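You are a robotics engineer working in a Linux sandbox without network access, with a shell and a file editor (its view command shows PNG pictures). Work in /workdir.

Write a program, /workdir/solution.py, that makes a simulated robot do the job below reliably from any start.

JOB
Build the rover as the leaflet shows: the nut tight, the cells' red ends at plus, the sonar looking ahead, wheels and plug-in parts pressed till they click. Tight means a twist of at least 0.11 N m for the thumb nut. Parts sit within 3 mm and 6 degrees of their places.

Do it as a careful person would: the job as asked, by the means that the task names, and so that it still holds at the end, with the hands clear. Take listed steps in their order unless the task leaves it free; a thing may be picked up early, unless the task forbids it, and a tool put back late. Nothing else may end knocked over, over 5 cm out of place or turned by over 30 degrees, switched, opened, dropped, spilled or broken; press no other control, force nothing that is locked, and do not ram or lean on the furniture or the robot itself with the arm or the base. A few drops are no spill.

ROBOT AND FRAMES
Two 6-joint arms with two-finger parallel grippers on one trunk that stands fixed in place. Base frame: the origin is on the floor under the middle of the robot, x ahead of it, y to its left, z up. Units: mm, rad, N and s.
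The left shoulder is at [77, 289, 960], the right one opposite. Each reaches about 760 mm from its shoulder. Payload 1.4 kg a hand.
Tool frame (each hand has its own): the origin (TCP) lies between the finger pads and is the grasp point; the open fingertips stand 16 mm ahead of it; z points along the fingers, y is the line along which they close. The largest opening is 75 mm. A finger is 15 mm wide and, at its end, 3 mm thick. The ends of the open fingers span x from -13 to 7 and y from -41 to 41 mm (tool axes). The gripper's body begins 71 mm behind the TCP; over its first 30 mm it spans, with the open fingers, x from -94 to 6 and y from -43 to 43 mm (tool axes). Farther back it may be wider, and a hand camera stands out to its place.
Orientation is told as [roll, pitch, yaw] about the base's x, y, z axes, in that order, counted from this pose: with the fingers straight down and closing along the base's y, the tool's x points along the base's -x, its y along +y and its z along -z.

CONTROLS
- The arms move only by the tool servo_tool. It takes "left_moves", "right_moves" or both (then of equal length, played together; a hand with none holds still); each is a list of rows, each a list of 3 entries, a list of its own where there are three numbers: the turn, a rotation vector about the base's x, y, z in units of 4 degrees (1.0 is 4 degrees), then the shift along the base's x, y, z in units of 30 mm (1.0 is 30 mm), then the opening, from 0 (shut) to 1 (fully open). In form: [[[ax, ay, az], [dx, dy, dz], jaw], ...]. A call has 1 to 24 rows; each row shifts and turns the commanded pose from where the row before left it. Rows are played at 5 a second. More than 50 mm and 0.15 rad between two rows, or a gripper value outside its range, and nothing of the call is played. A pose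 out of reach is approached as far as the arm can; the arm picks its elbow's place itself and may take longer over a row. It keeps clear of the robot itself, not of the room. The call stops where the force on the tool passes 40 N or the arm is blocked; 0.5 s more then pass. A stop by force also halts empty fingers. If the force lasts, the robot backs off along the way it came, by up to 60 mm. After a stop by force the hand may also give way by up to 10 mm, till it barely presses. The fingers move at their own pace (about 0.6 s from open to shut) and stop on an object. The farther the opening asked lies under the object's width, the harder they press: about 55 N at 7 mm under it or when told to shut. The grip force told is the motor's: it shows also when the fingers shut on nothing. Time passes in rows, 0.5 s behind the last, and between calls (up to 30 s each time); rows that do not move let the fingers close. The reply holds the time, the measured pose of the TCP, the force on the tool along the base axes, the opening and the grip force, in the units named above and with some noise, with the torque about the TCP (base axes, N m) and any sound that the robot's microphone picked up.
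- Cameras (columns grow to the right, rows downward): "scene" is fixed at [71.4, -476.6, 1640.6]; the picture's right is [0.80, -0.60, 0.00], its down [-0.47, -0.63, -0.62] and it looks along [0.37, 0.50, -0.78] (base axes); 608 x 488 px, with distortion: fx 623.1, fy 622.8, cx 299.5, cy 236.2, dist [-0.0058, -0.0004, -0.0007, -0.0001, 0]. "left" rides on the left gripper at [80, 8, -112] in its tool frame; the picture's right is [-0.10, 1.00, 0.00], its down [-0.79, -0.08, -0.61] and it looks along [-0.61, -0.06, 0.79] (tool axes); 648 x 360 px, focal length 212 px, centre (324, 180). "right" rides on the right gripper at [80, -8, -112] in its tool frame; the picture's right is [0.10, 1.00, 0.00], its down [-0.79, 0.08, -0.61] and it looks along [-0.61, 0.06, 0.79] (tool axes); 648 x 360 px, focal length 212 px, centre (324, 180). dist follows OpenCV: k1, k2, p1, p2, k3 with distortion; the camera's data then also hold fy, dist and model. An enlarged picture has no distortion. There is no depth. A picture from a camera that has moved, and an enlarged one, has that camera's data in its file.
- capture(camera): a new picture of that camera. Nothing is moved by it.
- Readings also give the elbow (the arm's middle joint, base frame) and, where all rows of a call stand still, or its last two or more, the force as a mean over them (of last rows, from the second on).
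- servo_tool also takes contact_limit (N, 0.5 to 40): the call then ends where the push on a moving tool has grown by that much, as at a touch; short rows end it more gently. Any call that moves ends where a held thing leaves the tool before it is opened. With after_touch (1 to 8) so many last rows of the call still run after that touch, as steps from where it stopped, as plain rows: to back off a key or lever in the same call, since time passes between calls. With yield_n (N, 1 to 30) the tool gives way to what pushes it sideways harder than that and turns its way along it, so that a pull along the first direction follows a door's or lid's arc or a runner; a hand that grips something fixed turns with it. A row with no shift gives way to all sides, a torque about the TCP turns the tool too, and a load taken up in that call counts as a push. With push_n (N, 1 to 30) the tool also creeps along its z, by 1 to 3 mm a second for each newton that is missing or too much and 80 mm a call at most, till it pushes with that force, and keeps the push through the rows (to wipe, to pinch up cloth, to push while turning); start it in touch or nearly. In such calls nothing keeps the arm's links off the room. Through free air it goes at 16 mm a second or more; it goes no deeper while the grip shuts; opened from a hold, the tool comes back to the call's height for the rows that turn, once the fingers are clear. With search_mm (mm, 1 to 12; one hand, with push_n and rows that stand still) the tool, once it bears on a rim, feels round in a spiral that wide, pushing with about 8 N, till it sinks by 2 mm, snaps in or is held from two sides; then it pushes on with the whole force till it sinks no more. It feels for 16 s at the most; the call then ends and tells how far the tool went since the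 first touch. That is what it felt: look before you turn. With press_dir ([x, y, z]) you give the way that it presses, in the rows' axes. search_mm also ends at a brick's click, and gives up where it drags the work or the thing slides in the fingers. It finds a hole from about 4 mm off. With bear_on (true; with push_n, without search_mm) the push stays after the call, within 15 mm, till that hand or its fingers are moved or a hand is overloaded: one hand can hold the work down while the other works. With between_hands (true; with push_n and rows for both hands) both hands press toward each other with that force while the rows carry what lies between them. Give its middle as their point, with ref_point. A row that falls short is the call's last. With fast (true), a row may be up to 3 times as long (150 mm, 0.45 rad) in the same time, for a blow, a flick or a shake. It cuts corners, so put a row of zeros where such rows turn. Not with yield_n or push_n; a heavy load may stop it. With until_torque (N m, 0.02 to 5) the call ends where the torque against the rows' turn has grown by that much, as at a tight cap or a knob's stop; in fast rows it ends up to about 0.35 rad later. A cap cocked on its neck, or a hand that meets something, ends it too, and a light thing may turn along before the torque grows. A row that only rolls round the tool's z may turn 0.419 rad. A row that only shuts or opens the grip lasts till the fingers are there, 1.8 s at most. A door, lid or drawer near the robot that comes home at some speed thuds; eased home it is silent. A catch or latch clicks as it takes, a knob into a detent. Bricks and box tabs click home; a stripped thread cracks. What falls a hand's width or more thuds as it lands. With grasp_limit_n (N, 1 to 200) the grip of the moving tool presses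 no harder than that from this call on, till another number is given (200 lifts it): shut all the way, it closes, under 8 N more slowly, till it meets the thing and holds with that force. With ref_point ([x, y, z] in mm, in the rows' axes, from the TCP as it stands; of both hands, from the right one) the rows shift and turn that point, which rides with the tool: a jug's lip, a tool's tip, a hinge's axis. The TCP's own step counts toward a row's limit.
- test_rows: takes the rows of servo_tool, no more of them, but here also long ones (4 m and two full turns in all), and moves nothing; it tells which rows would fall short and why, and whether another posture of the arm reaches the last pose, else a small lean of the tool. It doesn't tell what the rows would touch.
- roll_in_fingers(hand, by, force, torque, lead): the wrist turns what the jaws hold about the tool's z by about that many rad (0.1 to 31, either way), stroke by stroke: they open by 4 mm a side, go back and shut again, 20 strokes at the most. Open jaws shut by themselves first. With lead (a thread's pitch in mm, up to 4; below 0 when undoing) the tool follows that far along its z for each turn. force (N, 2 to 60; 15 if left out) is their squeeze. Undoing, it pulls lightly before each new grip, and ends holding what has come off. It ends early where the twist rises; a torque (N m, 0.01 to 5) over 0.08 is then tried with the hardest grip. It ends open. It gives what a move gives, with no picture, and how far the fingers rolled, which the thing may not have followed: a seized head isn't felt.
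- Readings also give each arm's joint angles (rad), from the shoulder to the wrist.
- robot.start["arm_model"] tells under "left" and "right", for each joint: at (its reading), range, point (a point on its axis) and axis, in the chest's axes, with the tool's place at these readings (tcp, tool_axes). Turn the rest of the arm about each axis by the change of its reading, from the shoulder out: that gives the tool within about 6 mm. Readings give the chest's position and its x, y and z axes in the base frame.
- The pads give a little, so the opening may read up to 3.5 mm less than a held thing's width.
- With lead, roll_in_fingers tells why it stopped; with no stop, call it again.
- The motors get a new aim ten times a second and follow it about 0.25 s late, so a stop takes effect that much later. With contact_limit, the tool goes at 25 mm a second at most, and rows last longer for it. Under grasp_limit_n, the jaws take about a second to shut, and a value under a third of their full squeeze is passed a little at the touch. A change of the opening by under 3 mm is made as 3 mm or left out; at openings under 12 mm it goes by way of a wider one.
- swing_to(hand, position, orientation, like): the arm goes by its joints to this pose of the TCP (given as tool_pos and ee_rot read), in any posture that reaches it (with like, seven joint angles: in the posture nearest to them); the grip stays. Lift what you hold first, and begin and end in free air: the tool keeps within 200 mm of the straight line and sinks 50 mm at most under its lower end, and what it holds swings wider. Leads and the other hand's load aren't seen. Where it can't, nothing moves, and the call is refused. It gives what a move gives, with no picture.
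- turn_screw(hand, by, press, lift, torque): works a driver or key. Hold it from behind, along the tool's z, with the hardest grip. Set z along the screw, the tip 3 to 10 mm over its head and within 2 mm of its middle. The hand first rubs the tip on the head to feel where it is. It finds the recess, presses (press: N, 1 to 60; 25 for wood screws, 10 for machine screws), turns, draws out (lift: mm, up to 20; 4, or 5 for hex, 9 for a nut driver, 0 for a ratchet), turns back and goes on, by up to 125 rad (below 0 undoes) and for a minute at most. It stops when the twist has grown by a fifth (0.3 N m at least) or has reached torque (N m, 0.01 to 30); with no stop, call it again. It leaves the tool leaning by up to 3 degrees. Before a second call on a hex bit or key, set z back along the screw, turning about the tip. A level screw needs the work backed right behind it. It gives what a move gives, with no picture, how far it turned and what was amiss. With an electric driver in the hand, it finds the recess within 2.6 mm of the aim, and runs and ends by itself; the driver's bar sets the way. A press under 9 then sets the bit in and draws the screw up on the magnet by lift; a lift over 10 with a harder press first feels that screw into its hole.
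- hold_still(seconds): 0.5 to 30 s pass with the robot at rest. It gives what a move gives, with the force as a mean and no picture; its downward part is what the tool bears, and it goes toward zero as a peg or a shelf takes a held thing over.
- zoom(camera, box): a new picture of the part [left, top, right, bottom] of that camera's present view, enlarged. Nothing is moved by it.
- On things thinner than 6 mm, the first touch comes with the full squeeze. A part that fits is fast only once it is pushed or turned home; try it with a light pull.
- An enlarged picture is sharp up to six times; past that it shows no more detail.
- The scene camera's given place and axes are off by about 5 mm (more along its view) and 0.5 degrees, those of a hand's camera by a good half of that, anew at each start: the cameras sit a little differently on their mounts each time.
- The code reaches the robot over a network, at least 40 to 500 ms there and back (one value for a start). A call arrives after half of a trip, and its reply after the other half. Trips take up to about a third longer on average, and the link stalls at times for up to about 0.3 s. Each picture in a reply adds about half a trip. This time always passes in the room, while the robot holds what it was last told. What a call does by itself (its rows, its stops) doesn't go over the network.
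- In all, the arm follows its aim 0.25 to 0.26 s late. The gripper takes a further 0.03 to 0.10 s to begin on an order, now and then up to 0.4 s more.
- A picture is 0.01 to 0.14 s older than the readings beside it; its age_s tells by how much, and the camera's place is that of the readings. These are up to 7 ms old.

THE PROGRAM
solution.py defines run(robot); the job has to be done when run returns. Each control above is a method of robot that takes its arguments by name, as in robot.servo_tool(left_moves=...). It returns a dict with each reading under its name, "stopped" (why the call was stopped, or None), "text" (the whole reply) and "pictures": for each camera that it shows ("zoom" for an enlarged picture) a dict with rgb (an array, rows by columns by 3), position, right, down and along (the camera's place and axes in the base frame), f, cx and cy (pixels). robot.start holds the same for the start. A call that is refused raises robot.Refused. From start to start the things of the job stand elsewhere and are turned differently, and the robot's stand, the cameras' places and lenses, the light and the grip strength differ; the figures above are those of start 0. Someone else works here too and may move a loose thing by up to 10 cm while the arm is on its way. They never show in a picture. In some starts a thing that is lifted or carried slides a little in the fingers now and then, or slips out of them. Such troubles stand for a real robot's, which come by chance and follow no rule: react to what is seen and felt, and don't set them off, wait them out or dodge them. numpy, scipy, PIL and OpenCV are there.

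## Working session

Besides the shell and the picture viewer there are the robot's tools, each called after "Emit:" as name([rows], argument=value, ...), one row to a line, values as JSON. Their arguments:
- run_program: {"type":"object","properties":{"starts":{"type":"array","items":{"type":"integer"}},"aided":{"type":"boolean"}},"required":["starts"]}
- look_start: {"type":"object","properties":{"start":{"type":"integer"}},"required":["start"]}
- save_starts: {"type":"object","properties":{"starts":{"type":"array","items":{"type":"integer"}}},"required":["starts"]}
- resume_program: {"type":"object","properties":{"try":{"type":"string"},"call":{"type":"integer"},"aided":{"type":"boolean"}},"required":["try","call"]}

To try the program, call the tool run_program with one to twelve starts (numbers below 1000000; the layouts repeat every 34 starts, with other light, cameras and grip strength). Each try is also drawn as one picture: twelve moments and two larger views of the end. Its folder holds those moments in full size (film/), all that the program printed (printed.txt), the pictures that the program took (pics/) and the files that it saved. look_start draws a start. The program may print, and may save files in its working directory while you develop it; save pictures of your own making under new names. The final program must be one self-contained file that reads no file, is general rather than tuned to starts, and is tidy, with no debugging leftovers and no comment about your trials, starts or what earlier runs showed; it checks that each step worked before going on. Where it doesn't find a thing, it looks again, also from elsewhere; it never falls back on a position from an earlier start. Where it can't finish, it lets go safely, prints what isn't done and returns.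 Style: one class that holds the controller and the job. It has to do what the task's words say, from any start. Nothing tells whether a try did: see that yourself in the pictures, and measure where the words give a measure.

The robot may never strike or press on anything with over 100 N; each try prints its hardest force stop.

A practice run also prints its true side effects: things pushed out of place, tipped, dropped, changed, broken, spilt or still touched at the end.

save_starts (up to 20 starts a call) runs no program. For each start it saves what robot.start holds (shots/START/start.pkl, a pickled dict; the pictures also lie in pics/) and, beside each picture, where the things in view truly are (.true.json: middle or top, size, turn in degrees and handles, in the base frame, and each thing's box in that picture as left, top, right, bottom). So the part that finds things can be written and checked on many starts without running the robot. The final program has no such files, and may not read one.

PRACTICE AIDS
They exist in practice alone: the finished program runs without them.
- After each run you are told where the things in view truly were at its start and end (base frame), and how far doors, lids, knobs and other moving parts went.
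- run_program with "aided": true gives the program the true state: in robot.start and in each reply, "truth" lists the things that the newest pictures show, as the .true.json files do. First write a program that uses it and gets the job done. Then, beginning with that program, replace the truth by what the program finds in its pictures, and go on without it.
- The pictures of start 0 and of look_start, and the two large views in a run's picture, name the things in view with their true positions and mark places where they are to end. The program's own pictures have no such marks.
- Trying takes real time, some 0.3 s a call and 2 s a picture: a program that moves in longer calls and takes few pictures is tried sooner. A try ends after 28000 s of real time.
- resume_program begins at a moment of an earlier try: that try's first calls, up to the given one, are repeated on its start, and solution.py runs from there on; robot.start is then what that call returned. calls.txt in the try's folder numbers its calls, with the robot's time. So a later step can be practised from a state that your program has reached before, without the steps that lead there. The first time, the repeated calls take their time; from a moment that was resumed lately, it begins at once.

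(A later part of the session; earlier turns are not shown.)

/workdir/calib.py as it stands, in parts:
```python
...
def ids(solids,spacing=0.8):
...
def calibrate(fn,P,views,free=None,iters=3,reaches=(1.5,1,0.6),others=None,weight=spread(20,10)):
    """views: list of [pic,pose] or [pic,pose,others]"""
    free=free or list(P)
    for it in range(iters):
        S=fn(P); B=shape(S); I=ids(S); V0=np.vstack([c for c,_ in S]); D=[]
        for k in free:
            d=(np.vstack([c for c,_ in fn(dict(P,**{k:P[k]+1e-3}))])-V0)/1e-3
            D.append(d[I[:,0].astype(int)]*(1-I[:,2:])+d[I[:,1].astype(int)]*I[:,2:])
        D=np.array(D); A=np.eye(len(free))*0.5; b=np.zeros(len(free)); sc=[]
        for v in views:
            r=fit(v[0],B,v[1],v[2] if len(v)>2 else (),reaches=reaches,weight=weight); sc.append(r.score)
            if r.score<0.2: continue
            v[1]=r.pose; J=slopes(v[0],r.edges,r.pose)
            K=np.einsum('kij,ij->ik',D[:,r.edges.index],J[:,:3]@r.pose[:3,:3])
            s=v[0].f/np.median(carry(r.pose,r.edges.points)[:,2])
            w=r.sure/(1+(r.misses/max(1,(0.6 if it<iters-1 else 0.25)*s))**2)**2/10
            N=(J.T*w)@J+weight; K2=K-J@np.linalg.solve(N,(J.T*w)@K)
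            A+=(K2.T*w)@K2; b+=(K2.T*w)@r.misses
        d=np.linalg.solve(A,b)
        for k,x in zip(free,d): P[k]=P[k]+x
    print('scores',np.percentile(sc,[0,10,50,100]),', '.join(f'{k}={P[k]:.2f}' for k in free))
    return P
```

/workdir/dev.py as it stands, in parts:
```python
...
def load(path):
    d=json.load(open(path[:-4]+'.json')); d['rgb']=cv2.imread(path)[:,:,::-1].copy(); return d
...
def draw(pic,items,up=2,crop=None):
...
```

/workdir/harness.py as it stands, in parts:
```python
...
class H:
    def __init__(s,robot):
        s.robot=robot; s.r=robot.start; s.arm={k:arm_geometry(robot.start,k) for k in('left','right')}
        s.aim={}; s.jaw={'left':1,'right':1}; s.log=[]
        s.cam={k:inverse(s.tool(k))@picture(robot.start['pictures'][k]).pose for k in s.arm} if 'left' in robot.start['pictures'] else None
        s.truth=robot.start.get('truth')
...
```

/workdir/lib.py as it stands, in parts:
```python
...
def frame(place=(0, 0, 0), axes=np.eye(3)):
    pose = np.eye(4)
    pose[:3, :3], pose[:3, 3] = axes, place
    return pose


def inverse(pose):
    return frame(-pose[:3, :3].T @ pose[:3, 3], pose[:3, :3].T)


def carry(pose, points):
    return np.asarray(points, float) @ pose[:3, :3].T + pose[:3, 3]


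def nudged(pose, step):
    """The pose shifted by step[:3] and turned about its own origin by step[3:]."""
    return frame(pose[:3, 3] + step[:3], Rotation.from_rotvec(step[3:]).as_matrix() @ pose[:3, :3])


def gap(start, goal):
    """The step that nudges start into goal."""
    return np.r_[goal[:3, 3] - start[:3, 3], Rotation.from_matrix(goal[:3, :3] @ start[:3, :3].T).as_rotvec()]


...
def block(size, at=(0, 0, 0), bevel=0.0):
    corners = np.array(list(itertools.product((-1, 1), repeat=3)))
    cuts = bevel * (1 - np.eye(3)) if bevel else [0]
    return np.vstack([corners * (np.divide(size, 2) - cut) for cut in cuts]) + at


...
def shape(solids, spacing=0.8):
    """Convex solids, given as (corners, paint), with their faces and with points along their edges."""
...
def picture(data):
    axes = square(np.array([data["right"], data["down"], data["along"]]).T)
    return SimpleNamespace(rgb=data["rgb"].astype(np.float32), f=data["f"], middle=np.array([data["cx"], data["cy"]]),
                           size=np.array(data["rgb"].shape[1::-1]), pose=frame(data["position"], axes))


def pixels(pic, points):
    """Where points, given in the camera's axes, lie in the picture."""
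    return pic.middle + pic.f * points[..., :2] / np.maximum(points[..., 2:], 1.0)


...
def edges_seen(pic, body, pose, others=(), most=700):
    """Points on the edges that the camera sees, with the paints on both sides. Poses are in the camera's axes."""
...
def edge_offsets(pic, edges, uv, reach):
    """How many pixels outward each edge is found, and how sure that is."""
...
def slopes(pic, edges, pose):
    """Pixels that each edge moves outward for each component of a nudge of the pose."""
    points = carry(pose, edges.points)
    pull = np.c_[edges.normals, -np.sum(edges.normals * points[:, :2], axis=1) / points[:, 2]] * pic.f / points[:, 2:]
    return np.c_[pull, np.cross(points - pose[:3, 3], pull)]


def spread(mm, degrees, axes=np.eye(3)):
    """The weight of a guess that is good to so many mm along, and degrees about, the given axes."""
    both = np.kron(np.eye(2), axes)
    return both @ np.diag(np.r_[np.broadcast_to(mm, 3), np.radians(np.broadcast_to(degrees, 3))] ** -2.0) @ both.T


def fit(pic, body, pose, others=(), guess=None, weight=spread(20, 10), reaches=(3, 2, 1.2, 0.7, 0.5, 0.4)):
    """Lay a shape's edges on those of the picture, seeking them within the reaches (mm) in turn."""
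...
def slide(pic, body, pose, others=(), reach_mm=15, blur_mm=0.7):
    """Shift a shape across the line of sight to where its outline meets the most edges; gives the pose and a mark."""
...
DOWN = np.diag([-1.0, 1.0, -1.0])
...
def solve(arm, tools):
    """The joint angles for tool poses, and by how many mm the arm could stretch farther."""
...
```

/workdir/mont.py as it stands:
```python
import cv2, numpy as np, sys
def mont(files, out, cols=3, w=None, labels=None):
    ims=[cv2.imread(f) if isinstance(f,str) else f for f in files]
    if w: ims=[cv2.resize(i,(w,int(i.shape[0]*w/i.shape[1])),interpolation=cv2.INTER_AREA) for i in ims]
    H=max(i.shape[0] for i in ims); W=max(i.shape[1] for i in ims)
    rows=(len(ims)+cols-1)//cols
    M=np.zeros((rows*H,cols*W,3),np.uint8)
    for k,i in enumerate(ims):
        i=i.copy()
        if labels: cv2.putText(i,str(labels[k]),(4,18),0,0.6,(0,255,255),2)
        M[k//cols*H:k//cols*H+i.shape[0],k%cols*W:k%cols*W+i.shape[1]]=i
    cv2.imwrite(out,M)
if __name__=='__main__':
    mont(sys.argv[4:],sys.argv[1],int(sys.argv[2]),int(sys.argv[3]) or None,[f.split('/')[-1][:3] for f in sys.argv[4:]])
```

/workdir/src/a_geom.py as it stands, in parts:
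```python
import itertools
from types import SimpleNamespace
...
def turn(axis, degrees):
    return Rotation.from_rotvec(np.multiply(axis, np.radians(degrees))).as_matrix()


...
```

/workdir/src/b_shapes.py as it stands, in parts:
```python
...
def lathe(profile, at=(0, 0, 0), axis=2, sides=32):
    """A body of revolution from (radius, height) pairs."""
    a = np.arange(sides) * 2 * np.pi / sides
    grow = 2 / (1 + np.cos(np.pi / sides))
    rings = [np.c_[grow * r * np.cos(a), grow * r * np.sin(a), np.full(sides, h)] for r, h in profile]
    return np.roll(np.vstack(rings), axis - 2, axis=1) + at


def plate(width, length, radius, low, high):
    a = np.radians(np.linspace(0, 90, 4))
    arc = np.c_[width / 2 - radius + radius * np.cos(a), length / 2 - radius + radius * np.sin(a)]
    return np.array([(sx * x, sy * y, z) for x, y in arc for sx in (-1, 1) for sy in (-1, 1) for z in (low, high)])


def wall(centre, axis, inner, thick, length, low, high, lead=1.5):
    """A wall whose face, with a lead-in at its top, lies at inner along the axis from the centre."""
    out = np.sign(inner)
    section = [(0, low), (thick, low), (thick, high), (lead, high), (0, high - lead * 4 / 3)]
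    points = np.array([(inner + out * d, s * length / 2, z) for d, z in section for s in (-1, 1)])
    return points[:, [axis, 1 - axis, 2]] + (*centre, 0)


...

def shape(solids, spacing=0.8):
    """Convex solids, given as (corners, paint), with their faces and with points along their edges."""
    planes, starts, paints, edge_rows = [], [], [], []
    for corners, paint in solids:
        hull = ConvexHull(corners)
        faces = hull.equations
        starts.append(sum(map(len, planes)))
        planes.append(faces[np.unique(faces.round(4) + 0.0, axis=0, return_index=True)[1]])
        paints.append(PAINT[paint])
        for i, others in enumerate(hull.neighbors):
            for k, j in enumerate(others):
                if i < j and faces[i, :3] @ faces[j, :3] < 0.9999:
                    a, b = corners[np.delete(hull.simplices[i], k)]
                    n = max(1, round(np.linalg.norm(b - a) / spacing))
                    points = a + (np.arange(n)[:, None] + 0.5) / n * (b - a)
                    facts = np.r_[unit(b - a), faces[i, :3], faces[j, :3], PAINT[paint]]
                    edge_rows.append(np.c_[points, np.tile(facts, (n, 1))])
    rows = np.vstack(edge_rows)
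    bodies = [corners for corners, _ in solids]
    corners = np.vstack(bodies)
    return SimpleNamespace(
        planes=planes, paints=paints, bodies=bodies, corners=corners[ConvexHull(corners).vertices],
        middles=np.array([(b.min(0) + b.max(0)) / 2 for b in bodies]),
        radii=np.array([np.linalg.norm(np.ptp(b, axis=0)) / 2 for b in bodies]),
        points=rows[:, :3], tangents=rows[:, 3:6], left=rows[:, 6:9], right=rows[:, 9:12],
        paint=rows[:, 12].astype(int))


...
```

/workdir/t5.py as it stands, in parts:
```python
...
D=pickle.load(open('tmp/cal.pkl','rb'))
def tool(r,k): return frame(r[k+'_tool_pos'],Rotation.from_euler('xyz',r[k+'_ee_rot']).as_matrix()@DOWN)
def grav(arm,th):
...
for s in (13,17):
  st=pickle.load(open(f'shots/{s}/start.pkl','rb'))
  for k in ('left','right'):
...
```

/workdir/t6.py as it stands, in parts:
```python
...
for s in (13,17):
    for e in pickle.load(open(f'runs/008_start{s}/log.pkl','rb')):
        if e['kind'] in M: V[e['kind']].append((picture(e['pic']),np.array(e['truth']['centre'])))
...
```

View /workdir/tmp/a.png

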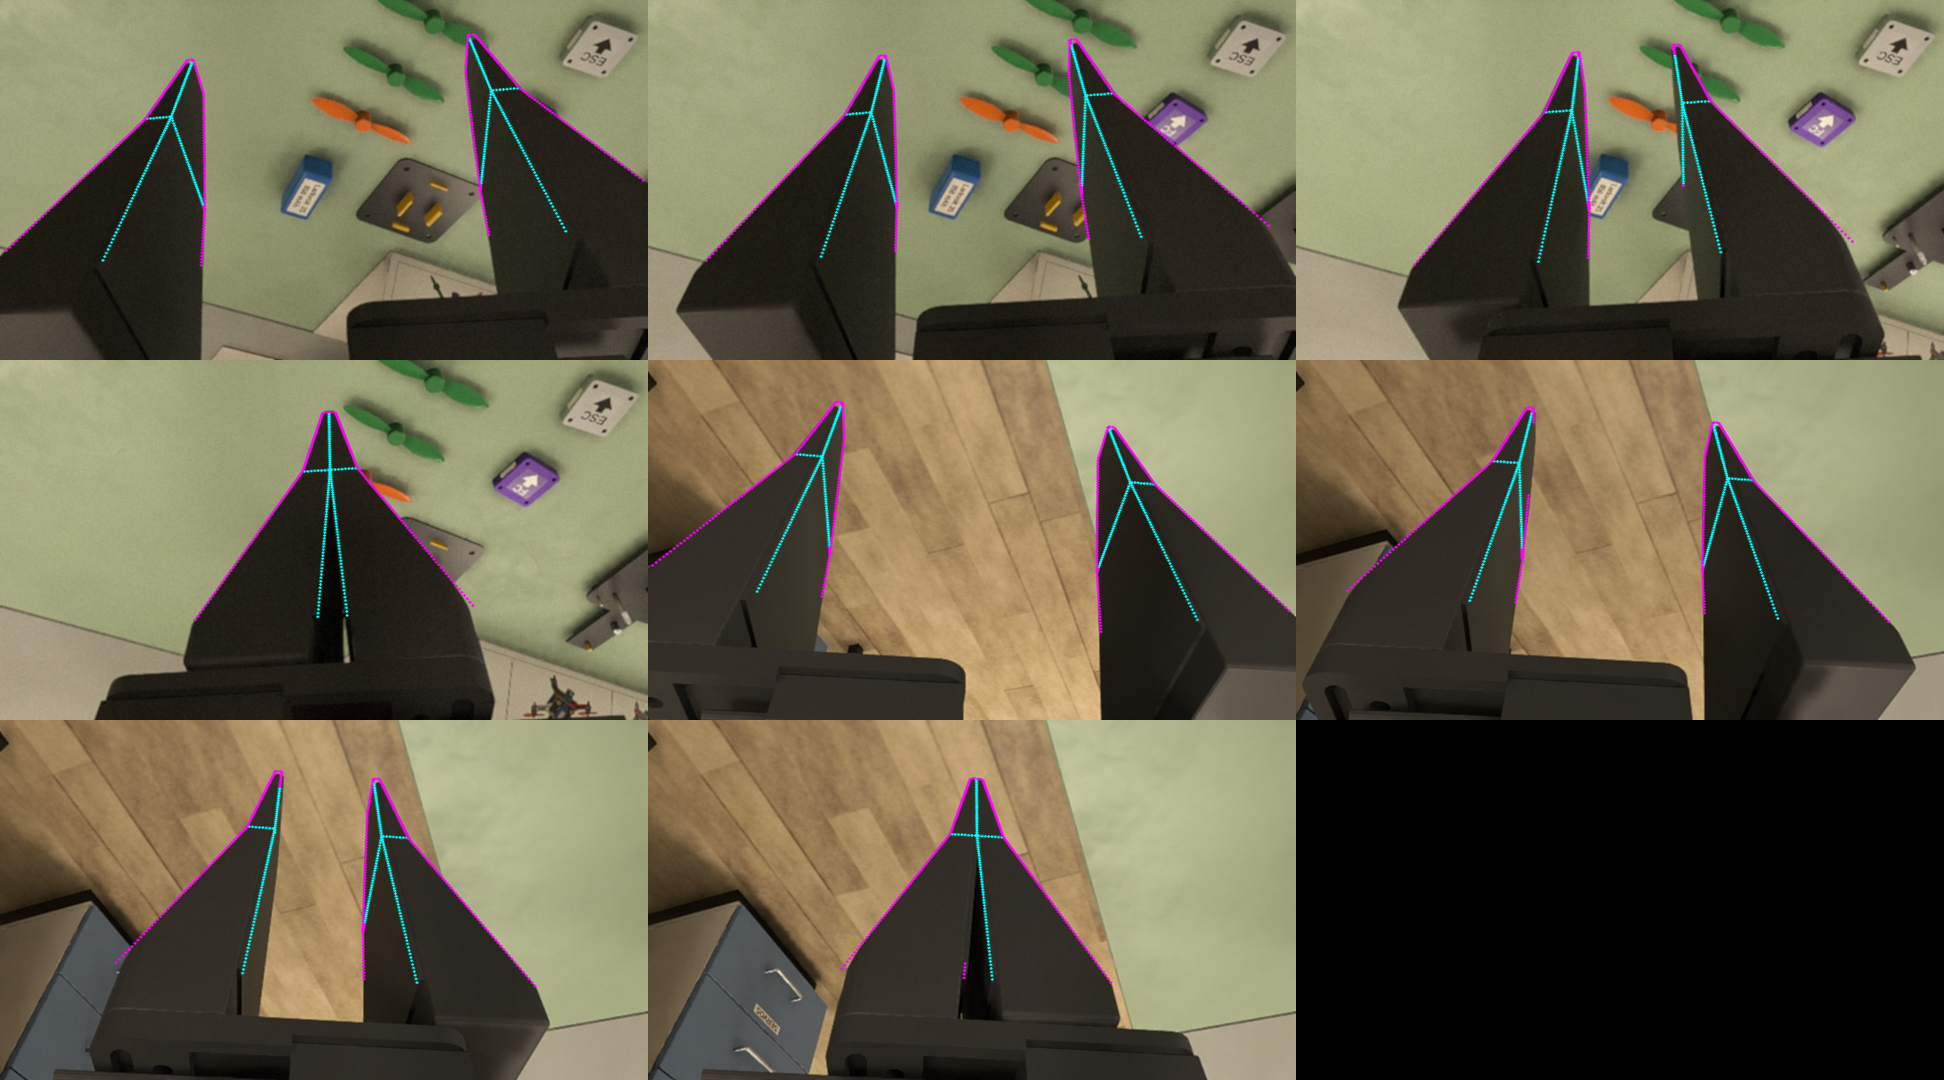

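```bash
cd /workdir && export OMP_NUM_THREADS=1 && cat > t7.py <<'E'
from calib import *
from mont import mont
def tool(r,k): return frame(r[k+'_tool_pos'],Rotation.from_euler('xyz',r[k+'_ee_rot']).as_matrix()@DOWN)
def fingers(p,w):
    S=[]
    for s in(-1,1):
        sec=lambda z,xf,xb,t,g,gb:[(xf,s*(w/2+g),z),(xf,s*(w/2+t),z),(xb,s*(w/2+gb),z),(xb,s*(w/2+t),z)]
        a=sec(p['z0'],p['xf'],p['xb0'],p['t0'],p['g0'],p['g0']); b=sec(p['z1'],p['xf'],p['xb1'],p['t1'],p['g0'],p['g0']); c=sec(-44,p['xf'],p['xb2'],p['t2'],p['g2'],p['g2'])
        d=sec(-52,p['xf'],-60,27,p['g2'],p['g2'])
        S+=[(np.array(a+b),'finger'),(np.array(b+c),'finger'),(np.array(c+d),'unsure'),(block((100,40,40),(-42,s*(w/2+5),-73)),'unsure')]
    return S
P=dict(z0=16,xf=6.5,xb0=-5,t0=1.7,g0=0,z1=-10,xb1=-26,t1=6.3,xb2=-49,t2=20.6,g2=2)
G=[]
for s in (13,17):
    L=pickle.load(open(f'runs/008_start{s}/log.pkl','rb'))
    for k in('left','right'):
        E=[e for e in L if e['kind']=='finger' and (e.get('k') or e.get('side'))==k]
        V=[(picture(e['pic']),e['r'][k+'_width']) for e in E]; T=inverse(V[0][0].pose)@tool(E[0]['r'],k); G.append(dict(V=V,T0=T,big=5))
for s in range(34):
    st=pickle.load(open(f'shots/{s}/start.pkl','rb'))
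    for k in('left','right'):
        p=picture(st['pictures'][k]); G.append(dict(V=[(p,75.)],T0=inverse(p.pose)@tool(st,k),big=1))
W=spread(3,0.3)
for g in G:
    p,w=g['V'][0]; B=shape(fingers(P,w)); g['T']=fit(p,B,slide(p,B,g['T0'],reach_mm=9)[0],guess=g['T0'],weight=W).pose
free=list(P); n=len(free)
for it in range(8):
    A=np.eye(n)*0.05; b=np.zeros(n); cache={}
    for g in G:
        N=np.zeros((6+n,6+n)); r=np.zeros(6+n); N[:6,:6]=W; r[:6]=W@gap(g['T'],g['T0'])
        for p,w in g['V']:
            if w not in cache:
                S=fingers(P,w); I=ids(S); V0=np.vstack([c for c,_ in S]); D=[]
                for k in free:
                    d=(np.vstack([c for c,_ in fingers(dict(P,**{k:P[k]+1e-3}),w)])-V0)/1e-3
                    D.append(d[I[:,0].astype(int)]*(1-I[:,2:])+d[I[:,1].astype(int)]*I[:,2:])
                cache[w]=shape(S),np.array(D)
            B,D=cache[w]; e=edges_seen(p,B,g['T']); uv=pixels(p,carry(g['T'],e.points)); sc=p.f/130
            off,sure=edge_offsets(p,e,uv,max(2,round(sc*(2.5 if it<3 else 1)))); J=slopes(p,e,g['T']); K=np.einsum('kij,ij->ik',D[:,e.index],J[:,:3]@g['T'][:3,:3])
            wt=sure*~e.crease/(1+(off/(max(.7,sc*(1 if it<3 else .25))))**2)**2*0.3*(1 if g['big']>1 else .3); JK=np.c_[J,K]; N+=(JK.T*wt)@JK; r+=(JK.T*wt)@off
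            g['rms']=np.sqrt((wt*off**2).sum()/wt.sum())/sc
        Ni=np.linalg.inv(N[:6,:6]); A+=N[6:,6:]-N[6:,:6]@Ni@N[:6,6:]; b+=r[6:]-N[6:,:6]@Ni@r[:6]; g['s']=Ni,N[:6,6:],r[:6]
    d=np.linalg.solve(A,b)
    for k,x in zip(free,d): P[k]+=x
    for g in G: Ni,C,r=g['s']; g['T']=nudged(g['T'],Ni@(r-C@d))
    E=np.array([gap(inverse(g['T0']),inverse(g['T']))*[1,1,1,57,57,57] for g in G])
    print(', '.join(f'{k}={P[k]:.2f}' for k in free),E[4:].mean(0),E[4:].std(0),np.array([g['rms'] for g in G[:4]]))
print(E[:4]); print(E[[30,31,38,39]]); print(np.sqrt(np.diag(np.linalg.inv(A))))
mont([dev.draw(p,[(shape(fingers(P,w)),g['T'])],1) for g in G[:3] for p,w in g['V'][1:]],'tmp/a.png',3)
E
python3 t7.py; python3 t5.py | grep ' 2 rms'
```

```text
z0=13.86, xf=7.06, xb0=-5.84, t0=1.90, g0=-0.16, z1=-11.65, xb1=-25.35, t1=6.30, xb2=-62.93, t2=19.57, g2=4.88 [ 0.16  0.18 -0.12 -0.01  0.    0.  ] [2.4  1.75 2.35 0.06 0.02 0.04] [0.55 0.55 0.59 0.57]
z0=13.75, xf=7.00, xb0=-6.35, t0=2.03, g0=-0.16, z1=-11.65, xb1=-25.37, t1=6.33, xb2=-71.03, t2=19.46, g2=6.40 [ 0.09  0.18 -0.19 -0.01  0.03  0.  ] [2.43 1.76 2.45 0.05 0.02 0.03] [0.48 0.48 0.51 0.49]
z0=13.71, xf=6.99, xb0=-6.53, t0=2.09, g0=-0.16, z1=-11.68, xb1=-25.38, t1=6.33, xb2=-76.14, t2=19.40, g2=7.34 [ 0.05  0.18 -0.19 -0.01  0.03  0.  ] [2.43 1.76 2.47 0.05 0.02 0.03] [0.47 0.45 0.48 0.47]
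z0=14.04, xf=6.60, xb0=-6.59, t0=2.27, g0=-0.07, z1=-11.41, xb1=-25.60, t1=6.60, xb2=-75.07, t2=19.95, g2=7.11 [ 0.07  0.19 -0.08 -0.01  0.01  0.  ] [2.4  1.77 2.3  0.04 0.02 0.03] [0.32 0.34 0.33 0.33]
z0=14.73, xf=6.05, xb0=-6.62, t0=2.59, g0=0.06, z1=-11.09, xb1=-25.96, t1=7.04, xb2=-73.58, t2=20.64, g2=6.80 [ 0.07  0.19 -0.07 -0.    0.    0.  ] [2.39 1.77 2.22 0.04 0.02 0.02] [0.33 0.4  0.36 0.37]
z0=15.23, xf=5.70, xb0=-6.61, t0=2.80, g0=0.13, z1=-10.93, xb1=-26.21, t1=7.34, xb2=-73.18, t2=21.08, g2=6.74 [ 0.07  0.19 -0.08 -0.    0.01  0.  ] [2.38 1.78 2.18 0.04 0.02 0.03] [0.31 0.4  0.31 0.28]
z0=15.45, xf=5.55, xb0=-6.59, t0=2.88, g0=0.16, z1=-10.88, xb1=-26.34, t1=7.48, xb2=-73.37, t2=21.25, g2=6.80 [ 0.06  0.19 -0.09 -0.    0.01  0.  ] [2.38 1.78 2.15 0.04 0.02 0.02] [0.25 0.35 0.25 0.23]
z0=15.54, xf=5.50, xb0=-6.60, t0=2.90, g0=0.16, z1=-10.89, xb1=-26.41, t1=7.53, xb2=-73.73, t2=21.31, g2=6.88 [ 0.06  0.19 -0.09 -0.    0.01  0.  ] [2.37 1.78 2.11 0.04 0.02 0.02] [0.23 0.32 0.24 0.23]
[[-2.7  -2.08  0.    0.12 -0.28  0.01]
 [-0.34 -0.93 -4.08 -0.21 -0.05  0.08]
 [-1.57 -0.85  4.1  -0.02  0.04 -0.06]
 [-0.03  0.99  5.34 -0.01 -0.02  0.07]]
[[-2.87 -1.82 -0.46  0.03 -0.   -0.01]
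 [-0.26 -1.24 -2.95 -0.08  0.02  0.04]
 [-1.27 -0.3   3.21 -0.04  0.01  0.03]
 [ 0.28  1.25  4.4   0.06  0.   -0.04]]
[0.4  0.36 0.44 0.05 0.03 0.4  0.42 0.07 3.02 0.19 0.67]
13 left 2 rms [0.66 0.55 0.67 0.11 0.13 0.12] off [ -2. -45.  28. -56. -12. -34.] cam [-1.8 -1.5 -0.8  3.8 -6.6 -0.5] comp [ 0.   2.   3.1 -1.1 21.7  2.5] back [-3.2  0.2 -1.4 -1.8 -0.9 -0.6] [0. 0. 0. 0. 0. 0.]
13 right 2 rms [0.46 0.72 0.89 0.13 0.09 0.16] off [ 14.   4. -26.   4. -41. -91.] cam [ 1.6 -0.8 -2.7 -3.2 -0.8 -2.9] comp [ -0.    0.1   3.    1.7 -12.9   5. ] back [-2.9  2.  -0.3 -0.8 -2.3 -0.8] [0. 0. 0. 0. 0. 0.]
17 left 2 rms [0.32 0.31 0.62 0.11 0.08 0.1 ] off [-11. -30.  13. -39.  14.  29.] cam [-1.9 -0.4  2.9  1.1  1.4  1. ] comp [-0.   1.5  3.5  1.7 11.   1.4] back [-3.4 -0.2 -0.9 -0.6 -1.5 -0.8] [0. 0. 0. 0. 0. 0.]
17 right 2 rms [0.39 0.58 0.83 0.09 0.08 0.19] off [-9. -6. 12.  6. -4. 26.] cam [-0.9  1.6  5.1 -0.3  2.6  1.2] comp [ -0.    0.5  -0.2   5.1 -12.4   2.3] back [-2.8 -1.3  1.2 -0.9 -2.8 -0.7] [0. 0. 0. 0. 0. 0.]
```

View /workdir/tmp/a.png

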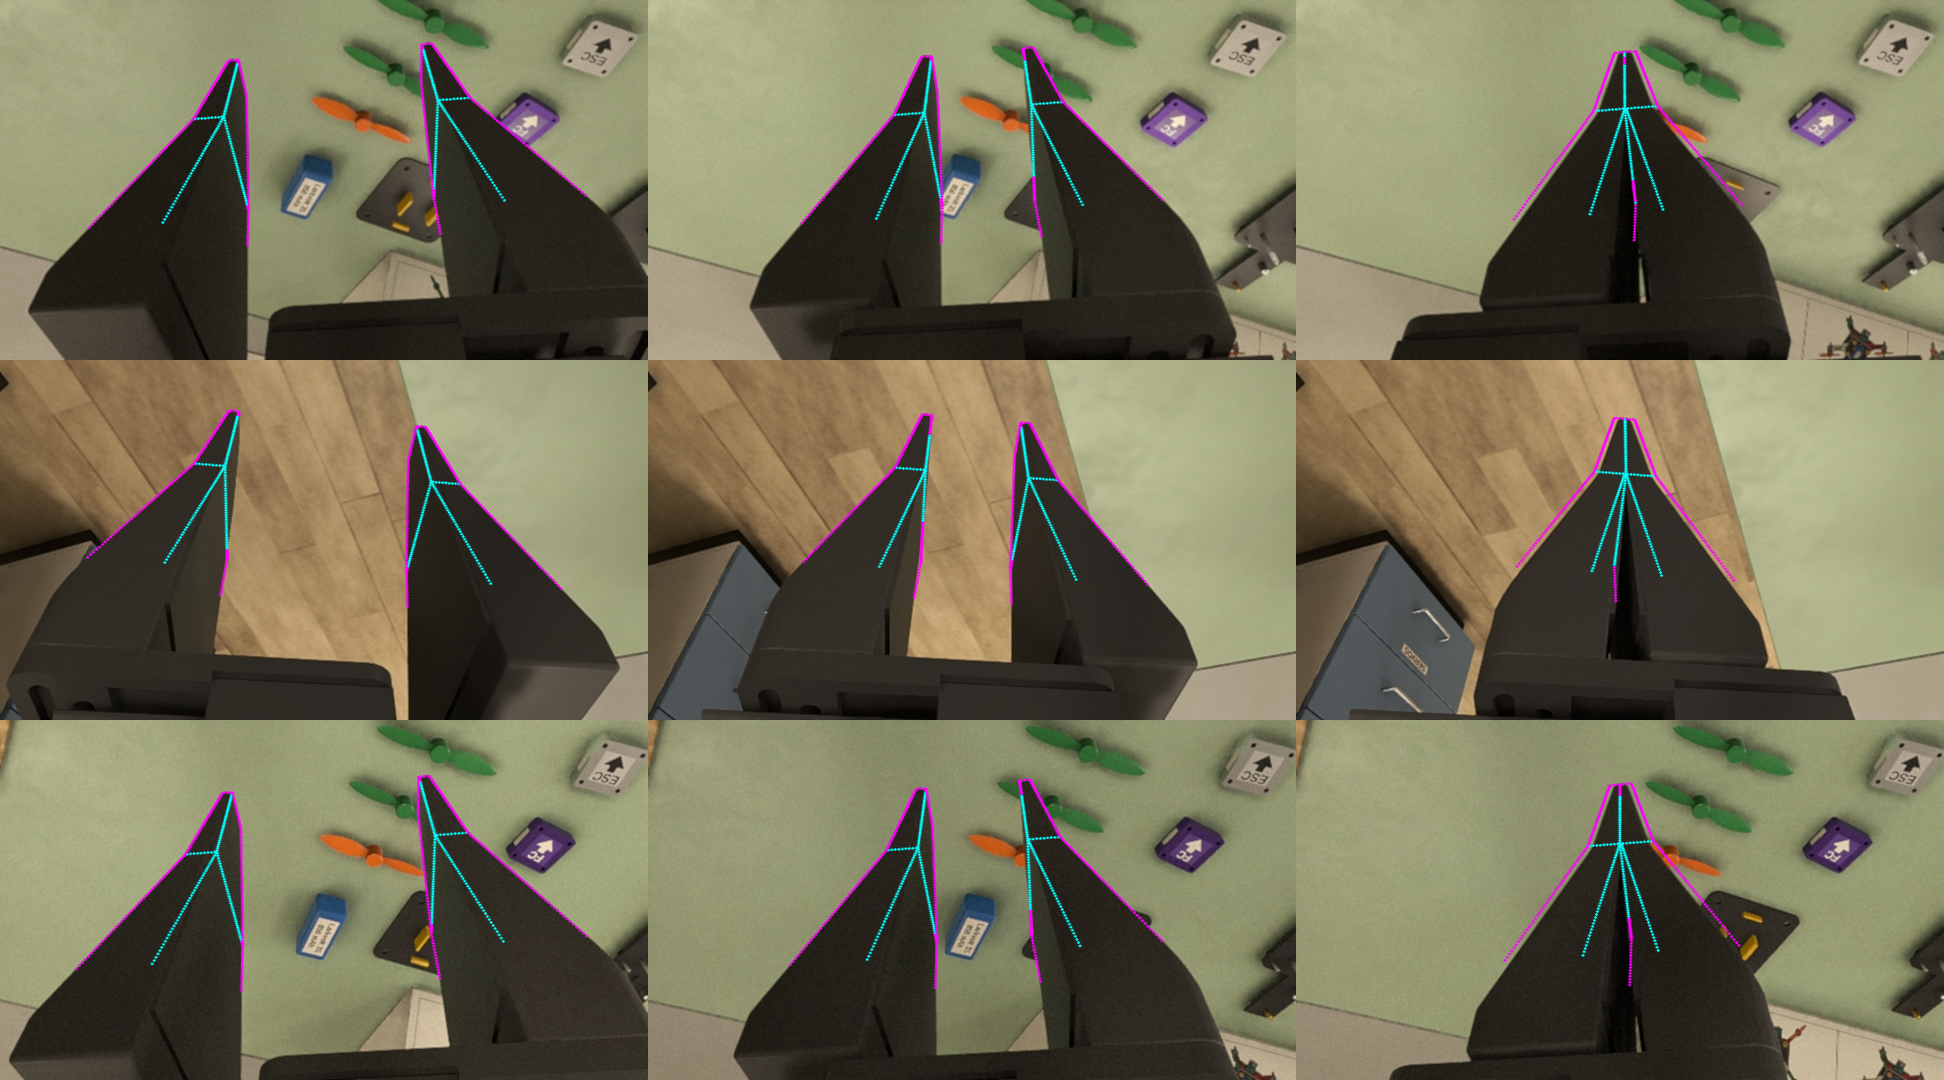

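```bash
cd /workdir && export OMP_NUM_THREADS=1 && sed -i "s/for e in E\]; T=/for e in E[:3]]; T=/; s/^P=dict(z0=16.*/P=dict(z0=15.6,xf=5.5,xb0=-6.6,t0=2.9,g0=0.1,z1=-10.9,xb1=-26.4,t1=7.5,xb2=-70,t2=21.3,g2=6.5)/; s/it<3/it<1/g" t7.py && python3 t7.py | tail -12; cat runs/008_start13/solution.py
```

```text
z0=15.55, xf=5.48, xb0=-6.59, t0=2.92, g0=0.17, z1=-10.98, xb1=-26.48, t1=7.58, xb2=-74.67, t2=21.34, g2=7.11 [ 0.06  0.19 -0.09 -0.    0.01  0.  ] [2.37 1.78 2.12 0.04 0.02 0.02] [0.06 0.07 0.08 0.08]
z0=15.56, xf=5.48, xb0=-6.60, t0=2.92, g0=0.17, z1=-11.00, xb1=-26.51, t1=7.59, xb2=-74.92, t2=21.34, g2=7.16 [ 0.06  0.19 -0.09 -0.    0.01  0.  ] [2.36 1.78 2.09 0.04 0.02 0.02] [0.06 0.07 0.08 0.08]
z0=15.58, xf=5.48, xb0=-6.61, t0=2.91, g0=0.17, z1=-11.01, xb1=-26.53, t1=7.60, xb2=-75.10, t2=21.34, g2=7.20 [ 0.06  0.19 -0.09 -0.01  0.01  0.  ] [2.35 1.78 2.07 0.04 0.02 0.02] [0.06 0.07 0.08 0.08]
[[-2.74 -2.08 -0.01  0.12 -0.26  0.  ]
 [-0.37 -0.92 -4.1  -0.21 -0.03  0.09]
 [-1.6  -0.87  4.08 -0.02  0.05 -0.07]
 [-0.05  1.01  5.34 -0.   -0.01  0.08]]
[[-2.85 -1.81 -0.53  0.02  0.   -0.  ]
 [-0.29 -1.23 -2.88 -0.08  0.02  0.04]
 [-1.25 -0.29  3.15 -0.04  0.01  0.03]
 [ 0.29  1.26  4.35  0.05  0.   -0.03]]
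[0.4  0.36 0.44 0.06 0.03 0.4  0.42 0.07 3.16 0.19 0.71]
import sys; sys.path.insert(0,'/workdir')
from harness import *
def run(robot):
    t0=time.time()
    h=H(robot); rng=np.random.default_rng(1); h.note(kind='start')
    park={'left':down(250,480,980,30),'right':down(250,-480,980,-30)}
    for k in park: h.swing(k,park[k])
    ch=[t for t in h.truth if t['name']=='rover chassis'][0]; C=np.array(ch['centre'])-[0,0,14]
    pts=np.vstack([block((20,82,2),(-3,0,16)),block((100,86,30),(-44,0,-86)),block((40,40,40),(85,0,-115)),block((110,80,110),(-50,0,-230))])
    def view(k,P,dist,zmin=800):
        for i in range(3000):
            R=down(0,0,0,rng.uniform(-150,150),rng.uniform(-48,48),rng.normal(0,6))
            cam=R@h.cam[k]; d=cam[:3,:3]@unit(np.array([rng.uniform(-.3,.3),rng.uniform(-.6,-.15),1]))
            if d[2]>-0.3: continue
            T=shifted(R,P-d*dist-cam[:3,3]); w=carry(T,pts)
            if h.ok(k,T) and w[:,2].min()>zmin and (w[:,0]<C[0]+115+0.25*(w[:,2]-740)).all() and w[:,0].min()>190: return T
    for k in park:
        sg=1 if k=='left' else -1
        for j in (1,0.66,0.33,0):
            h.jaw[k]=j; h.play(k,[h.aim[k]]*4)
            h.note(kind='finger',k=k,pic=h.zoom(k,(324,200),2.5))
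        h.jaw[k]=1
        V=[view(k,C+[rng.uniform(-60,60),0,0],rng.uniform(180,260)) for i in range(18)]
        for T in V:
            if T is None: continue
            h.go(k,T); h.note(kind='chassis',k=k,pic=h.zoom(k,h.px(k,C),2))
        for t in h.truth:
            P=np.array(t['centre'])
            if t['name'] in('rover chassis','small propeller') or P[1]*sg<0: continue
            for i in range(2):
                T=view(k,P,190)
                if T is None: continue
                h.go(k,T); h.note(kind=t['name'],truth=t,k=k,pic=h.zoom(k,h.px(k,P),4.5))
        h.go(k,park[k])
    print(time.time()-t0)
```

```bash
cd /workdir
cat > src/c_models.py <<'E'

# ---------------------------------------------------------------- the kit

DECK, AXLE, PEG, FRONT, MIDDLE, CELL_ROWS = 12.0, 69.5, 109.5, -106.5, -65.5, (19.5, -22.5)


def chassis_solids():
    """The chassis: x toward the plus marks, y toward the tail, z up from the table."""
    solids = [(plate(100, 245, 8.3, DECK - 4, DECK), "deck"),
              (lathe([(2.5, DECK), (2.5, 49.5), (1, 52)], (0, AXLE, 0), sides=12), "unsure"),
              (lathe([(3, DECK), (3, 20.5), (1.5, 23)], (0, PEG, 0), sides=12), "unsure")]
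    rims = socket((-20, MIDDLE), 44.6, 28.6, 5) + socket((31, MIDDLE), 18.6, 24.6, 5) + socket((0, FRONT), 36.6, 12.6, 6)
    for s in (-1, 1):
        rims += socket((27 * s, AXLE), 38.6, 20.6, 5.5) + socket((37 * s, FRONT), 14.6, 14.6, 7.5)
        for y in CELL_ROWS:
            rims += [wall((24 * s, y), 1, inner, 7.8, 10.4) for inner in (-9.3, 9.3)]
            solids.append((wall((0, y), 0, 33.2 * s, 14, 14), "unsure"))
            solids.append((block((10.6, 14, 0.1), (42.9 * s, y, DECK)), "red" if s > 0 else "black"))
    return solids + [(rim, "rim") for rim in rims]


def wall(centre, axis, inner, length, height):
    """A wall on the deck whose face, with a lead-in at its top, lies at inner along the axis from the centre."""
    section = [(0, 0), (3, 0), (3, height), (1.5, height), (0, height - 2)]
    points = np.array([(inner + np.sign(inner) * d, s * length / 2, z) for d, z in section for s in (-1, 1)])
    return points[:, [axis, 1 - axis, 2]] + (*centre, DECK)


def socket(centre, width, length, height):
    return [wall(centre, axis, s * inner / 2, other + 6, height)
            for axis, inner, other in ((0, width, length), (1, length, width)) for s in (-1, 1)]


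def spins(axis, count):
    return [turn(axis, 360 * k / count) for k in range(count)]


def part_kind(name, solids, size, paint, seats, rim, alike, grips=(0, 1), rests=(Z,), round_about=None):
    """A kind of part, with z up when it is mounted and its origin in the middle of the box that the fingers take.

    rim is how far its seat reaches up its sides, alike are the turns that leave it the same, grips are the axes
    along which it is held for mounting, and rests are the directions that can be up when it lies on the table.
    """
    return SimpleNamespace(name=name, shape=shape(solids, 0.6), size=np.array(size, float), paint=paint, seats=seats,
                           rim=rim, alike=alike, grips=grips, rests=rests, round_about=round_about)


CHASSIS = shape(chassis_solids())
HALF_TURN = turn(Z, 180)
ALL_SIDES = (Z, Y, -Y, X, -X, -Z)

MOTOR = part_kind(
    "gear motor",
    [(block((24, 20, 20), (-7, 0, 0), 2), "steel"), (block((14, 20, 20), (12, 0, 0), 1), "gold"),
     (lathe([(3.8, 19), (3.8, 24.7)], axis=0, sides=16), "steel"),
     (lathe([(1.9, 24.7), (1.9, 35.5), (1, 37)], axis=0, sides=16), "steel")],
    (38, 20, 20), "gold", [frame((27, AXLE, 22)), frame((-27, AXLE, 22), HALF_TURN)], 5.5, spins(X, 4), (1,), (Z, X))
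CLAMP = part_kind(
    "motor clamp",
    [(plate(58, 27, 2.2, -2.65, 6.45), "red"), (lathe([(2.9, -2.7), (2.9, 6.5)], sides=16), "black")]
    + [(block((13.7, 3, 3.8), (x, y, -4.55)), "red") for x in (-20, 20) for y in (-12, 12)],
    (58, 27, 12.9), "red", [frame((0, AXLE, 34.65))], 0, spins(Z, 2), (1,), (Z, -Z, Y))
NUT = part_kind(
    "thumb nut",
    [(lathe([(9.8, -3), (9.8, 7)]), "sky"), (lathe([(6.3, -7), (6.3, -3)]), "sky"),
     (lathe([(2.6, -7.05), (2.6, 7.05)], sides=16), "black")],
    (19.6, 19.6, 14), "sky", [frame((0, AXLE, 48.1))], 0, spins(Z, 24), (1,), (Z, -Z, Y), 2)
WHEEL = part_kind(
    "wheel",
    [(lathe([(22, -8), (22, 8)], axis=0, sides=48), "black"), (lathe([(15.8, -8.3), (15.8, 8.3)], axis=0), "cream"),
     (lathe([(2.3, -8.35), (2.3, 8.35)], axis=0, sides=16), "black")],
    (16, 44, 44), "cream", [frame((60, AXLE, 22)), frame((-60, AXLE, 22), HALF_TURN)], 0, spins(Z, 2), (1,), (Z, X), 0)
CELL = part_kind(
    "cell",
    [(lathe([(8.9, -32.5), (8.9, 19.6)], axis=0), "green"), (lathe([(8.9, 19.6), (8.9, 31.5)], axis=0), "red"),
     (lathe([(4, 31.5), (4, 32.5)], axis=0, sides=16), "steel")],
    (65, 18, 18), "green", [frame((0, y, 21)) for y in CELL_ROWS], 0, spins(Z, 1), (1,), (Z,), 0)
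CONTROLLER = part_kind(
    "controller", [(block((44, 28, 16), bevel=1.8), "blue")],
    (44, 28, 16), "blue", [frame((-20, MIDDLE, 20))], 5, spins(Z, 2), rests=(Z, Y, X, -Z))
RADIO = part_kind(
    "radio", [(block((18, 24, 16), bevel=1.8), "purple")],
    (18, 24, 16), "purple", [frame((31, MIDDLE, 20))], 5, spins(Z, 2), rests=(Z, Y, X, -Z))
SENSOR = part_kind(
    "line sensor", [(block((14, 14, 26), bevel=1.8), "black")],
    (14, 14, 26), "black", [frame((x, FRONT, 25)) for x in (37, -37)], 7.5, spins(Z, 4), (1,), (Y, Z, -Z))
LAMP = part_kind(
    "tail lamp",
    [(lathe([(7.8, -17.5), (7.8, -5.6)]), "black"),
     (lathe([(7.8, -5.6), (7.8, 10.3), (6.25, 14.15), (5.4, 15.6), (1, 17.5)]), "orange")],
    (15.6, 15.6, 35), "orange", [frame((0, PEG, 29.5))], 12, spins(Z, 24), (1,), (Y, Z), 2)
SONAR = part_kind(
    "sonar",
    [(block((36, 12, 28), bevel=1.8), "cream")]
    + [(lathe([(6.5, -14), (6.5, -6)], (x, 0, 3), axis=1, sides=24), "steel") for x in (-8.7, 8.7)],
    (36, 12, 28), "cream", [frame((0, FRONT, 26))], 6, spins(Z, 1), (0,), (Y, Z, -Y, -Z, X, -X))
LEAFLET_ORDER = (MOTOR, CLAMP, NUT, WHEEL, CELL, CONTROLLER, RADIO, SENSOR, LAMP, SONAR)

# ---------------------------------------------------------------- the hand

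TIP = np.array([-0.5, 0, 15.6])


@functools.lru_cache(maxsize=32)
def finger_shape(opening):
    """The fingers as the hand's camera sees them, in the tool's frame."""
    solids = []
    for s in (-1, 1):
        cuts = [[(x, s * (opening / 2 + y), z) for x in (5.5, back) for y in (inner, outer)]
                for z, back, inner, outer in ((15.6, -6.6, 0.17, 2.9), (-11, -26.5, 0.17, 7.6), (-44, -75, 7.2, 21.3),
                                              (-52, -60, 7.2, 27))]
        solids += [(np.array(cuts[k] + cuts[k + 1]), paint) for k, paint in enumerate(("finger", "finger", "unsure"))]
    return shape(solids + [(block((104, opening + 60, 40), (-42, 0, -72)), "unsure")])


def hand_points(opening):
    """Points on the fingers' ends, and on the rest of the hand with its camera."""
    def section(z, count):
        back, outer = (np.interp(-z, (-15.6, 11, 44, 60), values) for values in ((-6.6, -26.5, -50, -94), (2.9, 7.6, 21, 26)))
        return [(x, s * (opening / 2 + y), z) for x in np.linspace(back, 5.5, count) for y in (0, outer) for s in (-1, 1)]
    ends = [point for z in (15.6, 11, 6, 0, -7) for point in section(z, 4)]
    rest = [point for z, count in ((-18, 3), (-31, 4), (-44, 4), (-52, 5)) for point in section(z, count)]
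    half = max(45, opening / 2 + 26)
    rest += [(x, y, z) for x in np.linspace(-95, 7, 7) for y in np.linspace(-half, half, 7) for z in (-61, -100)]
    rest += [(x, y, z) for x in (76, 100) for y in (-20, 0, 20) for z in (-108, -135)]
    rest += [(x, 0, -125) for x in (15, 35, 55)]
    return np.array(ends), np.array(rest)
E
python3 - <<'E'
import re
s=open('/workdir/src/b_shapes.py').read()
s=s[:s.index('def wall(')]+s[s.index('def shape('):]
open('/workdir/src/b_shapes.py','w').write(s)
s=open('/workdir/src/a_geom.py').read().replace('import itertools','import functools\nimport itertools')
open('/workdir/src/a_geom.py','w').write(s)
E
cat build.py; python3 build.py; time python3 -c "import lib"; python3 - <<'E'
import pickle
st=pickle.load(open('/workdir/shots/0/start.pkl','rb')); p=st['pictures']['left']; print({k:v for k,v in p.items() if k!='rgb'}); print(st.keys())
import numpy as np
print(np.array([[*pickle.load(open(f'/workdir/shots/{s}/start.pkl','rb'))['left_tool_pos'],*pickle.load(open(f'/workdir/shots/{s}/start.pkl','rb'))['right_tool_pos']] for s in range(34)]).round().T)
E
```

```text
import glob
open('/workdir/lib.py','w').write(''.join(open(f).read() for f in sorted(glob.glob('/workdir/src/*.py'))))
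{'position': array([ 236.7,  108. , 1072.5]), 'right': array([ 0.1124,  0.9936, -0.0141]), 'down': array([ 0.7895, -0.0807,  0.6084]), 'along': array([ 0.6033, -0.0795, -0.7935]), 'f': 211.9, 'cx': 324.0, 'cy': 180.0, 'age_s': 0.102}
dict_keys(['stopped', 'text', 'clock', 'left_tool_pos', 'left_ee_rot', 'left_wrist_force', 'left_moment', 'left_width', 'left_grasp_force', 'left_joint angles', 'left_elbow', 'right_tool_pos', 'right_ee_rot', 'right_wrist_force', 'right_moment', 'right_width', 'right_grasp_force', 'right_joint angles', 'right_elbow', 'chest position', 'chest axes', 'pictures', 'arm_model'])
[[ 316.  353.  258.  229.  268.  288.  260.  271.  292.  313.  299.  330.
   262.  276.  314.  282.  270.  268.  305.  341.  278.  289.  322.  299.
   270.  267.  290.  301.  313.  300.  303.  311.  277.  286.]
 [  98.  176.  464.  502.  455.  424.   75.  456.  417.  361.  148.  218.
   468.  443.  106.  438.  -14.   44.  382.  264.  439.  423.   86.  144.
   577.  459.  421.  392.  362.  396.  395.  247.  439.  420.]
 [ 960.  960.  956.  995. 1011.  957. 1018.  996.  982.  958.  986.  991.
   957.  981.  960. 1007.  962.  996.  957.  986.  957.  958.  960.  960.
   962.  957.  991.  959.  958.  956.  961.  997.  958.  982.]
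 [ 261.  314.  349.  267.  257.  327.  304.  308.  317.  310.  318.  284.
   263.  303.  287.  336.  257.  358.  327.  267.  364.  318.  325.  278.
   269.  291.  306.  324.  282.  337.  312.  266.  277.  365.]
 [-465. -110. -180.  -71. -468. -219. -134. -123. -235. -297.  -95. -424.
  -459. -137. -164. -203. -299. -316. -318.  -48. -244. -231. -223. -435.
   -28. -161. -249. -296. -325. -295. -240.  -64. -186. -204.]
 [ 956.  986.  959. 1006. 1007.  992.  960.  990.  994.  959.  960.  956.
  1002.  959. 1004.  959.  959.  959.  960.  959.  960.  960.  981.  955.
   988.  995. 1000.  959.  959.  986.  960.  960. 1019.  960.]]
real	0m0.385s
user	0m0.533s
sys	0m0.028s
```

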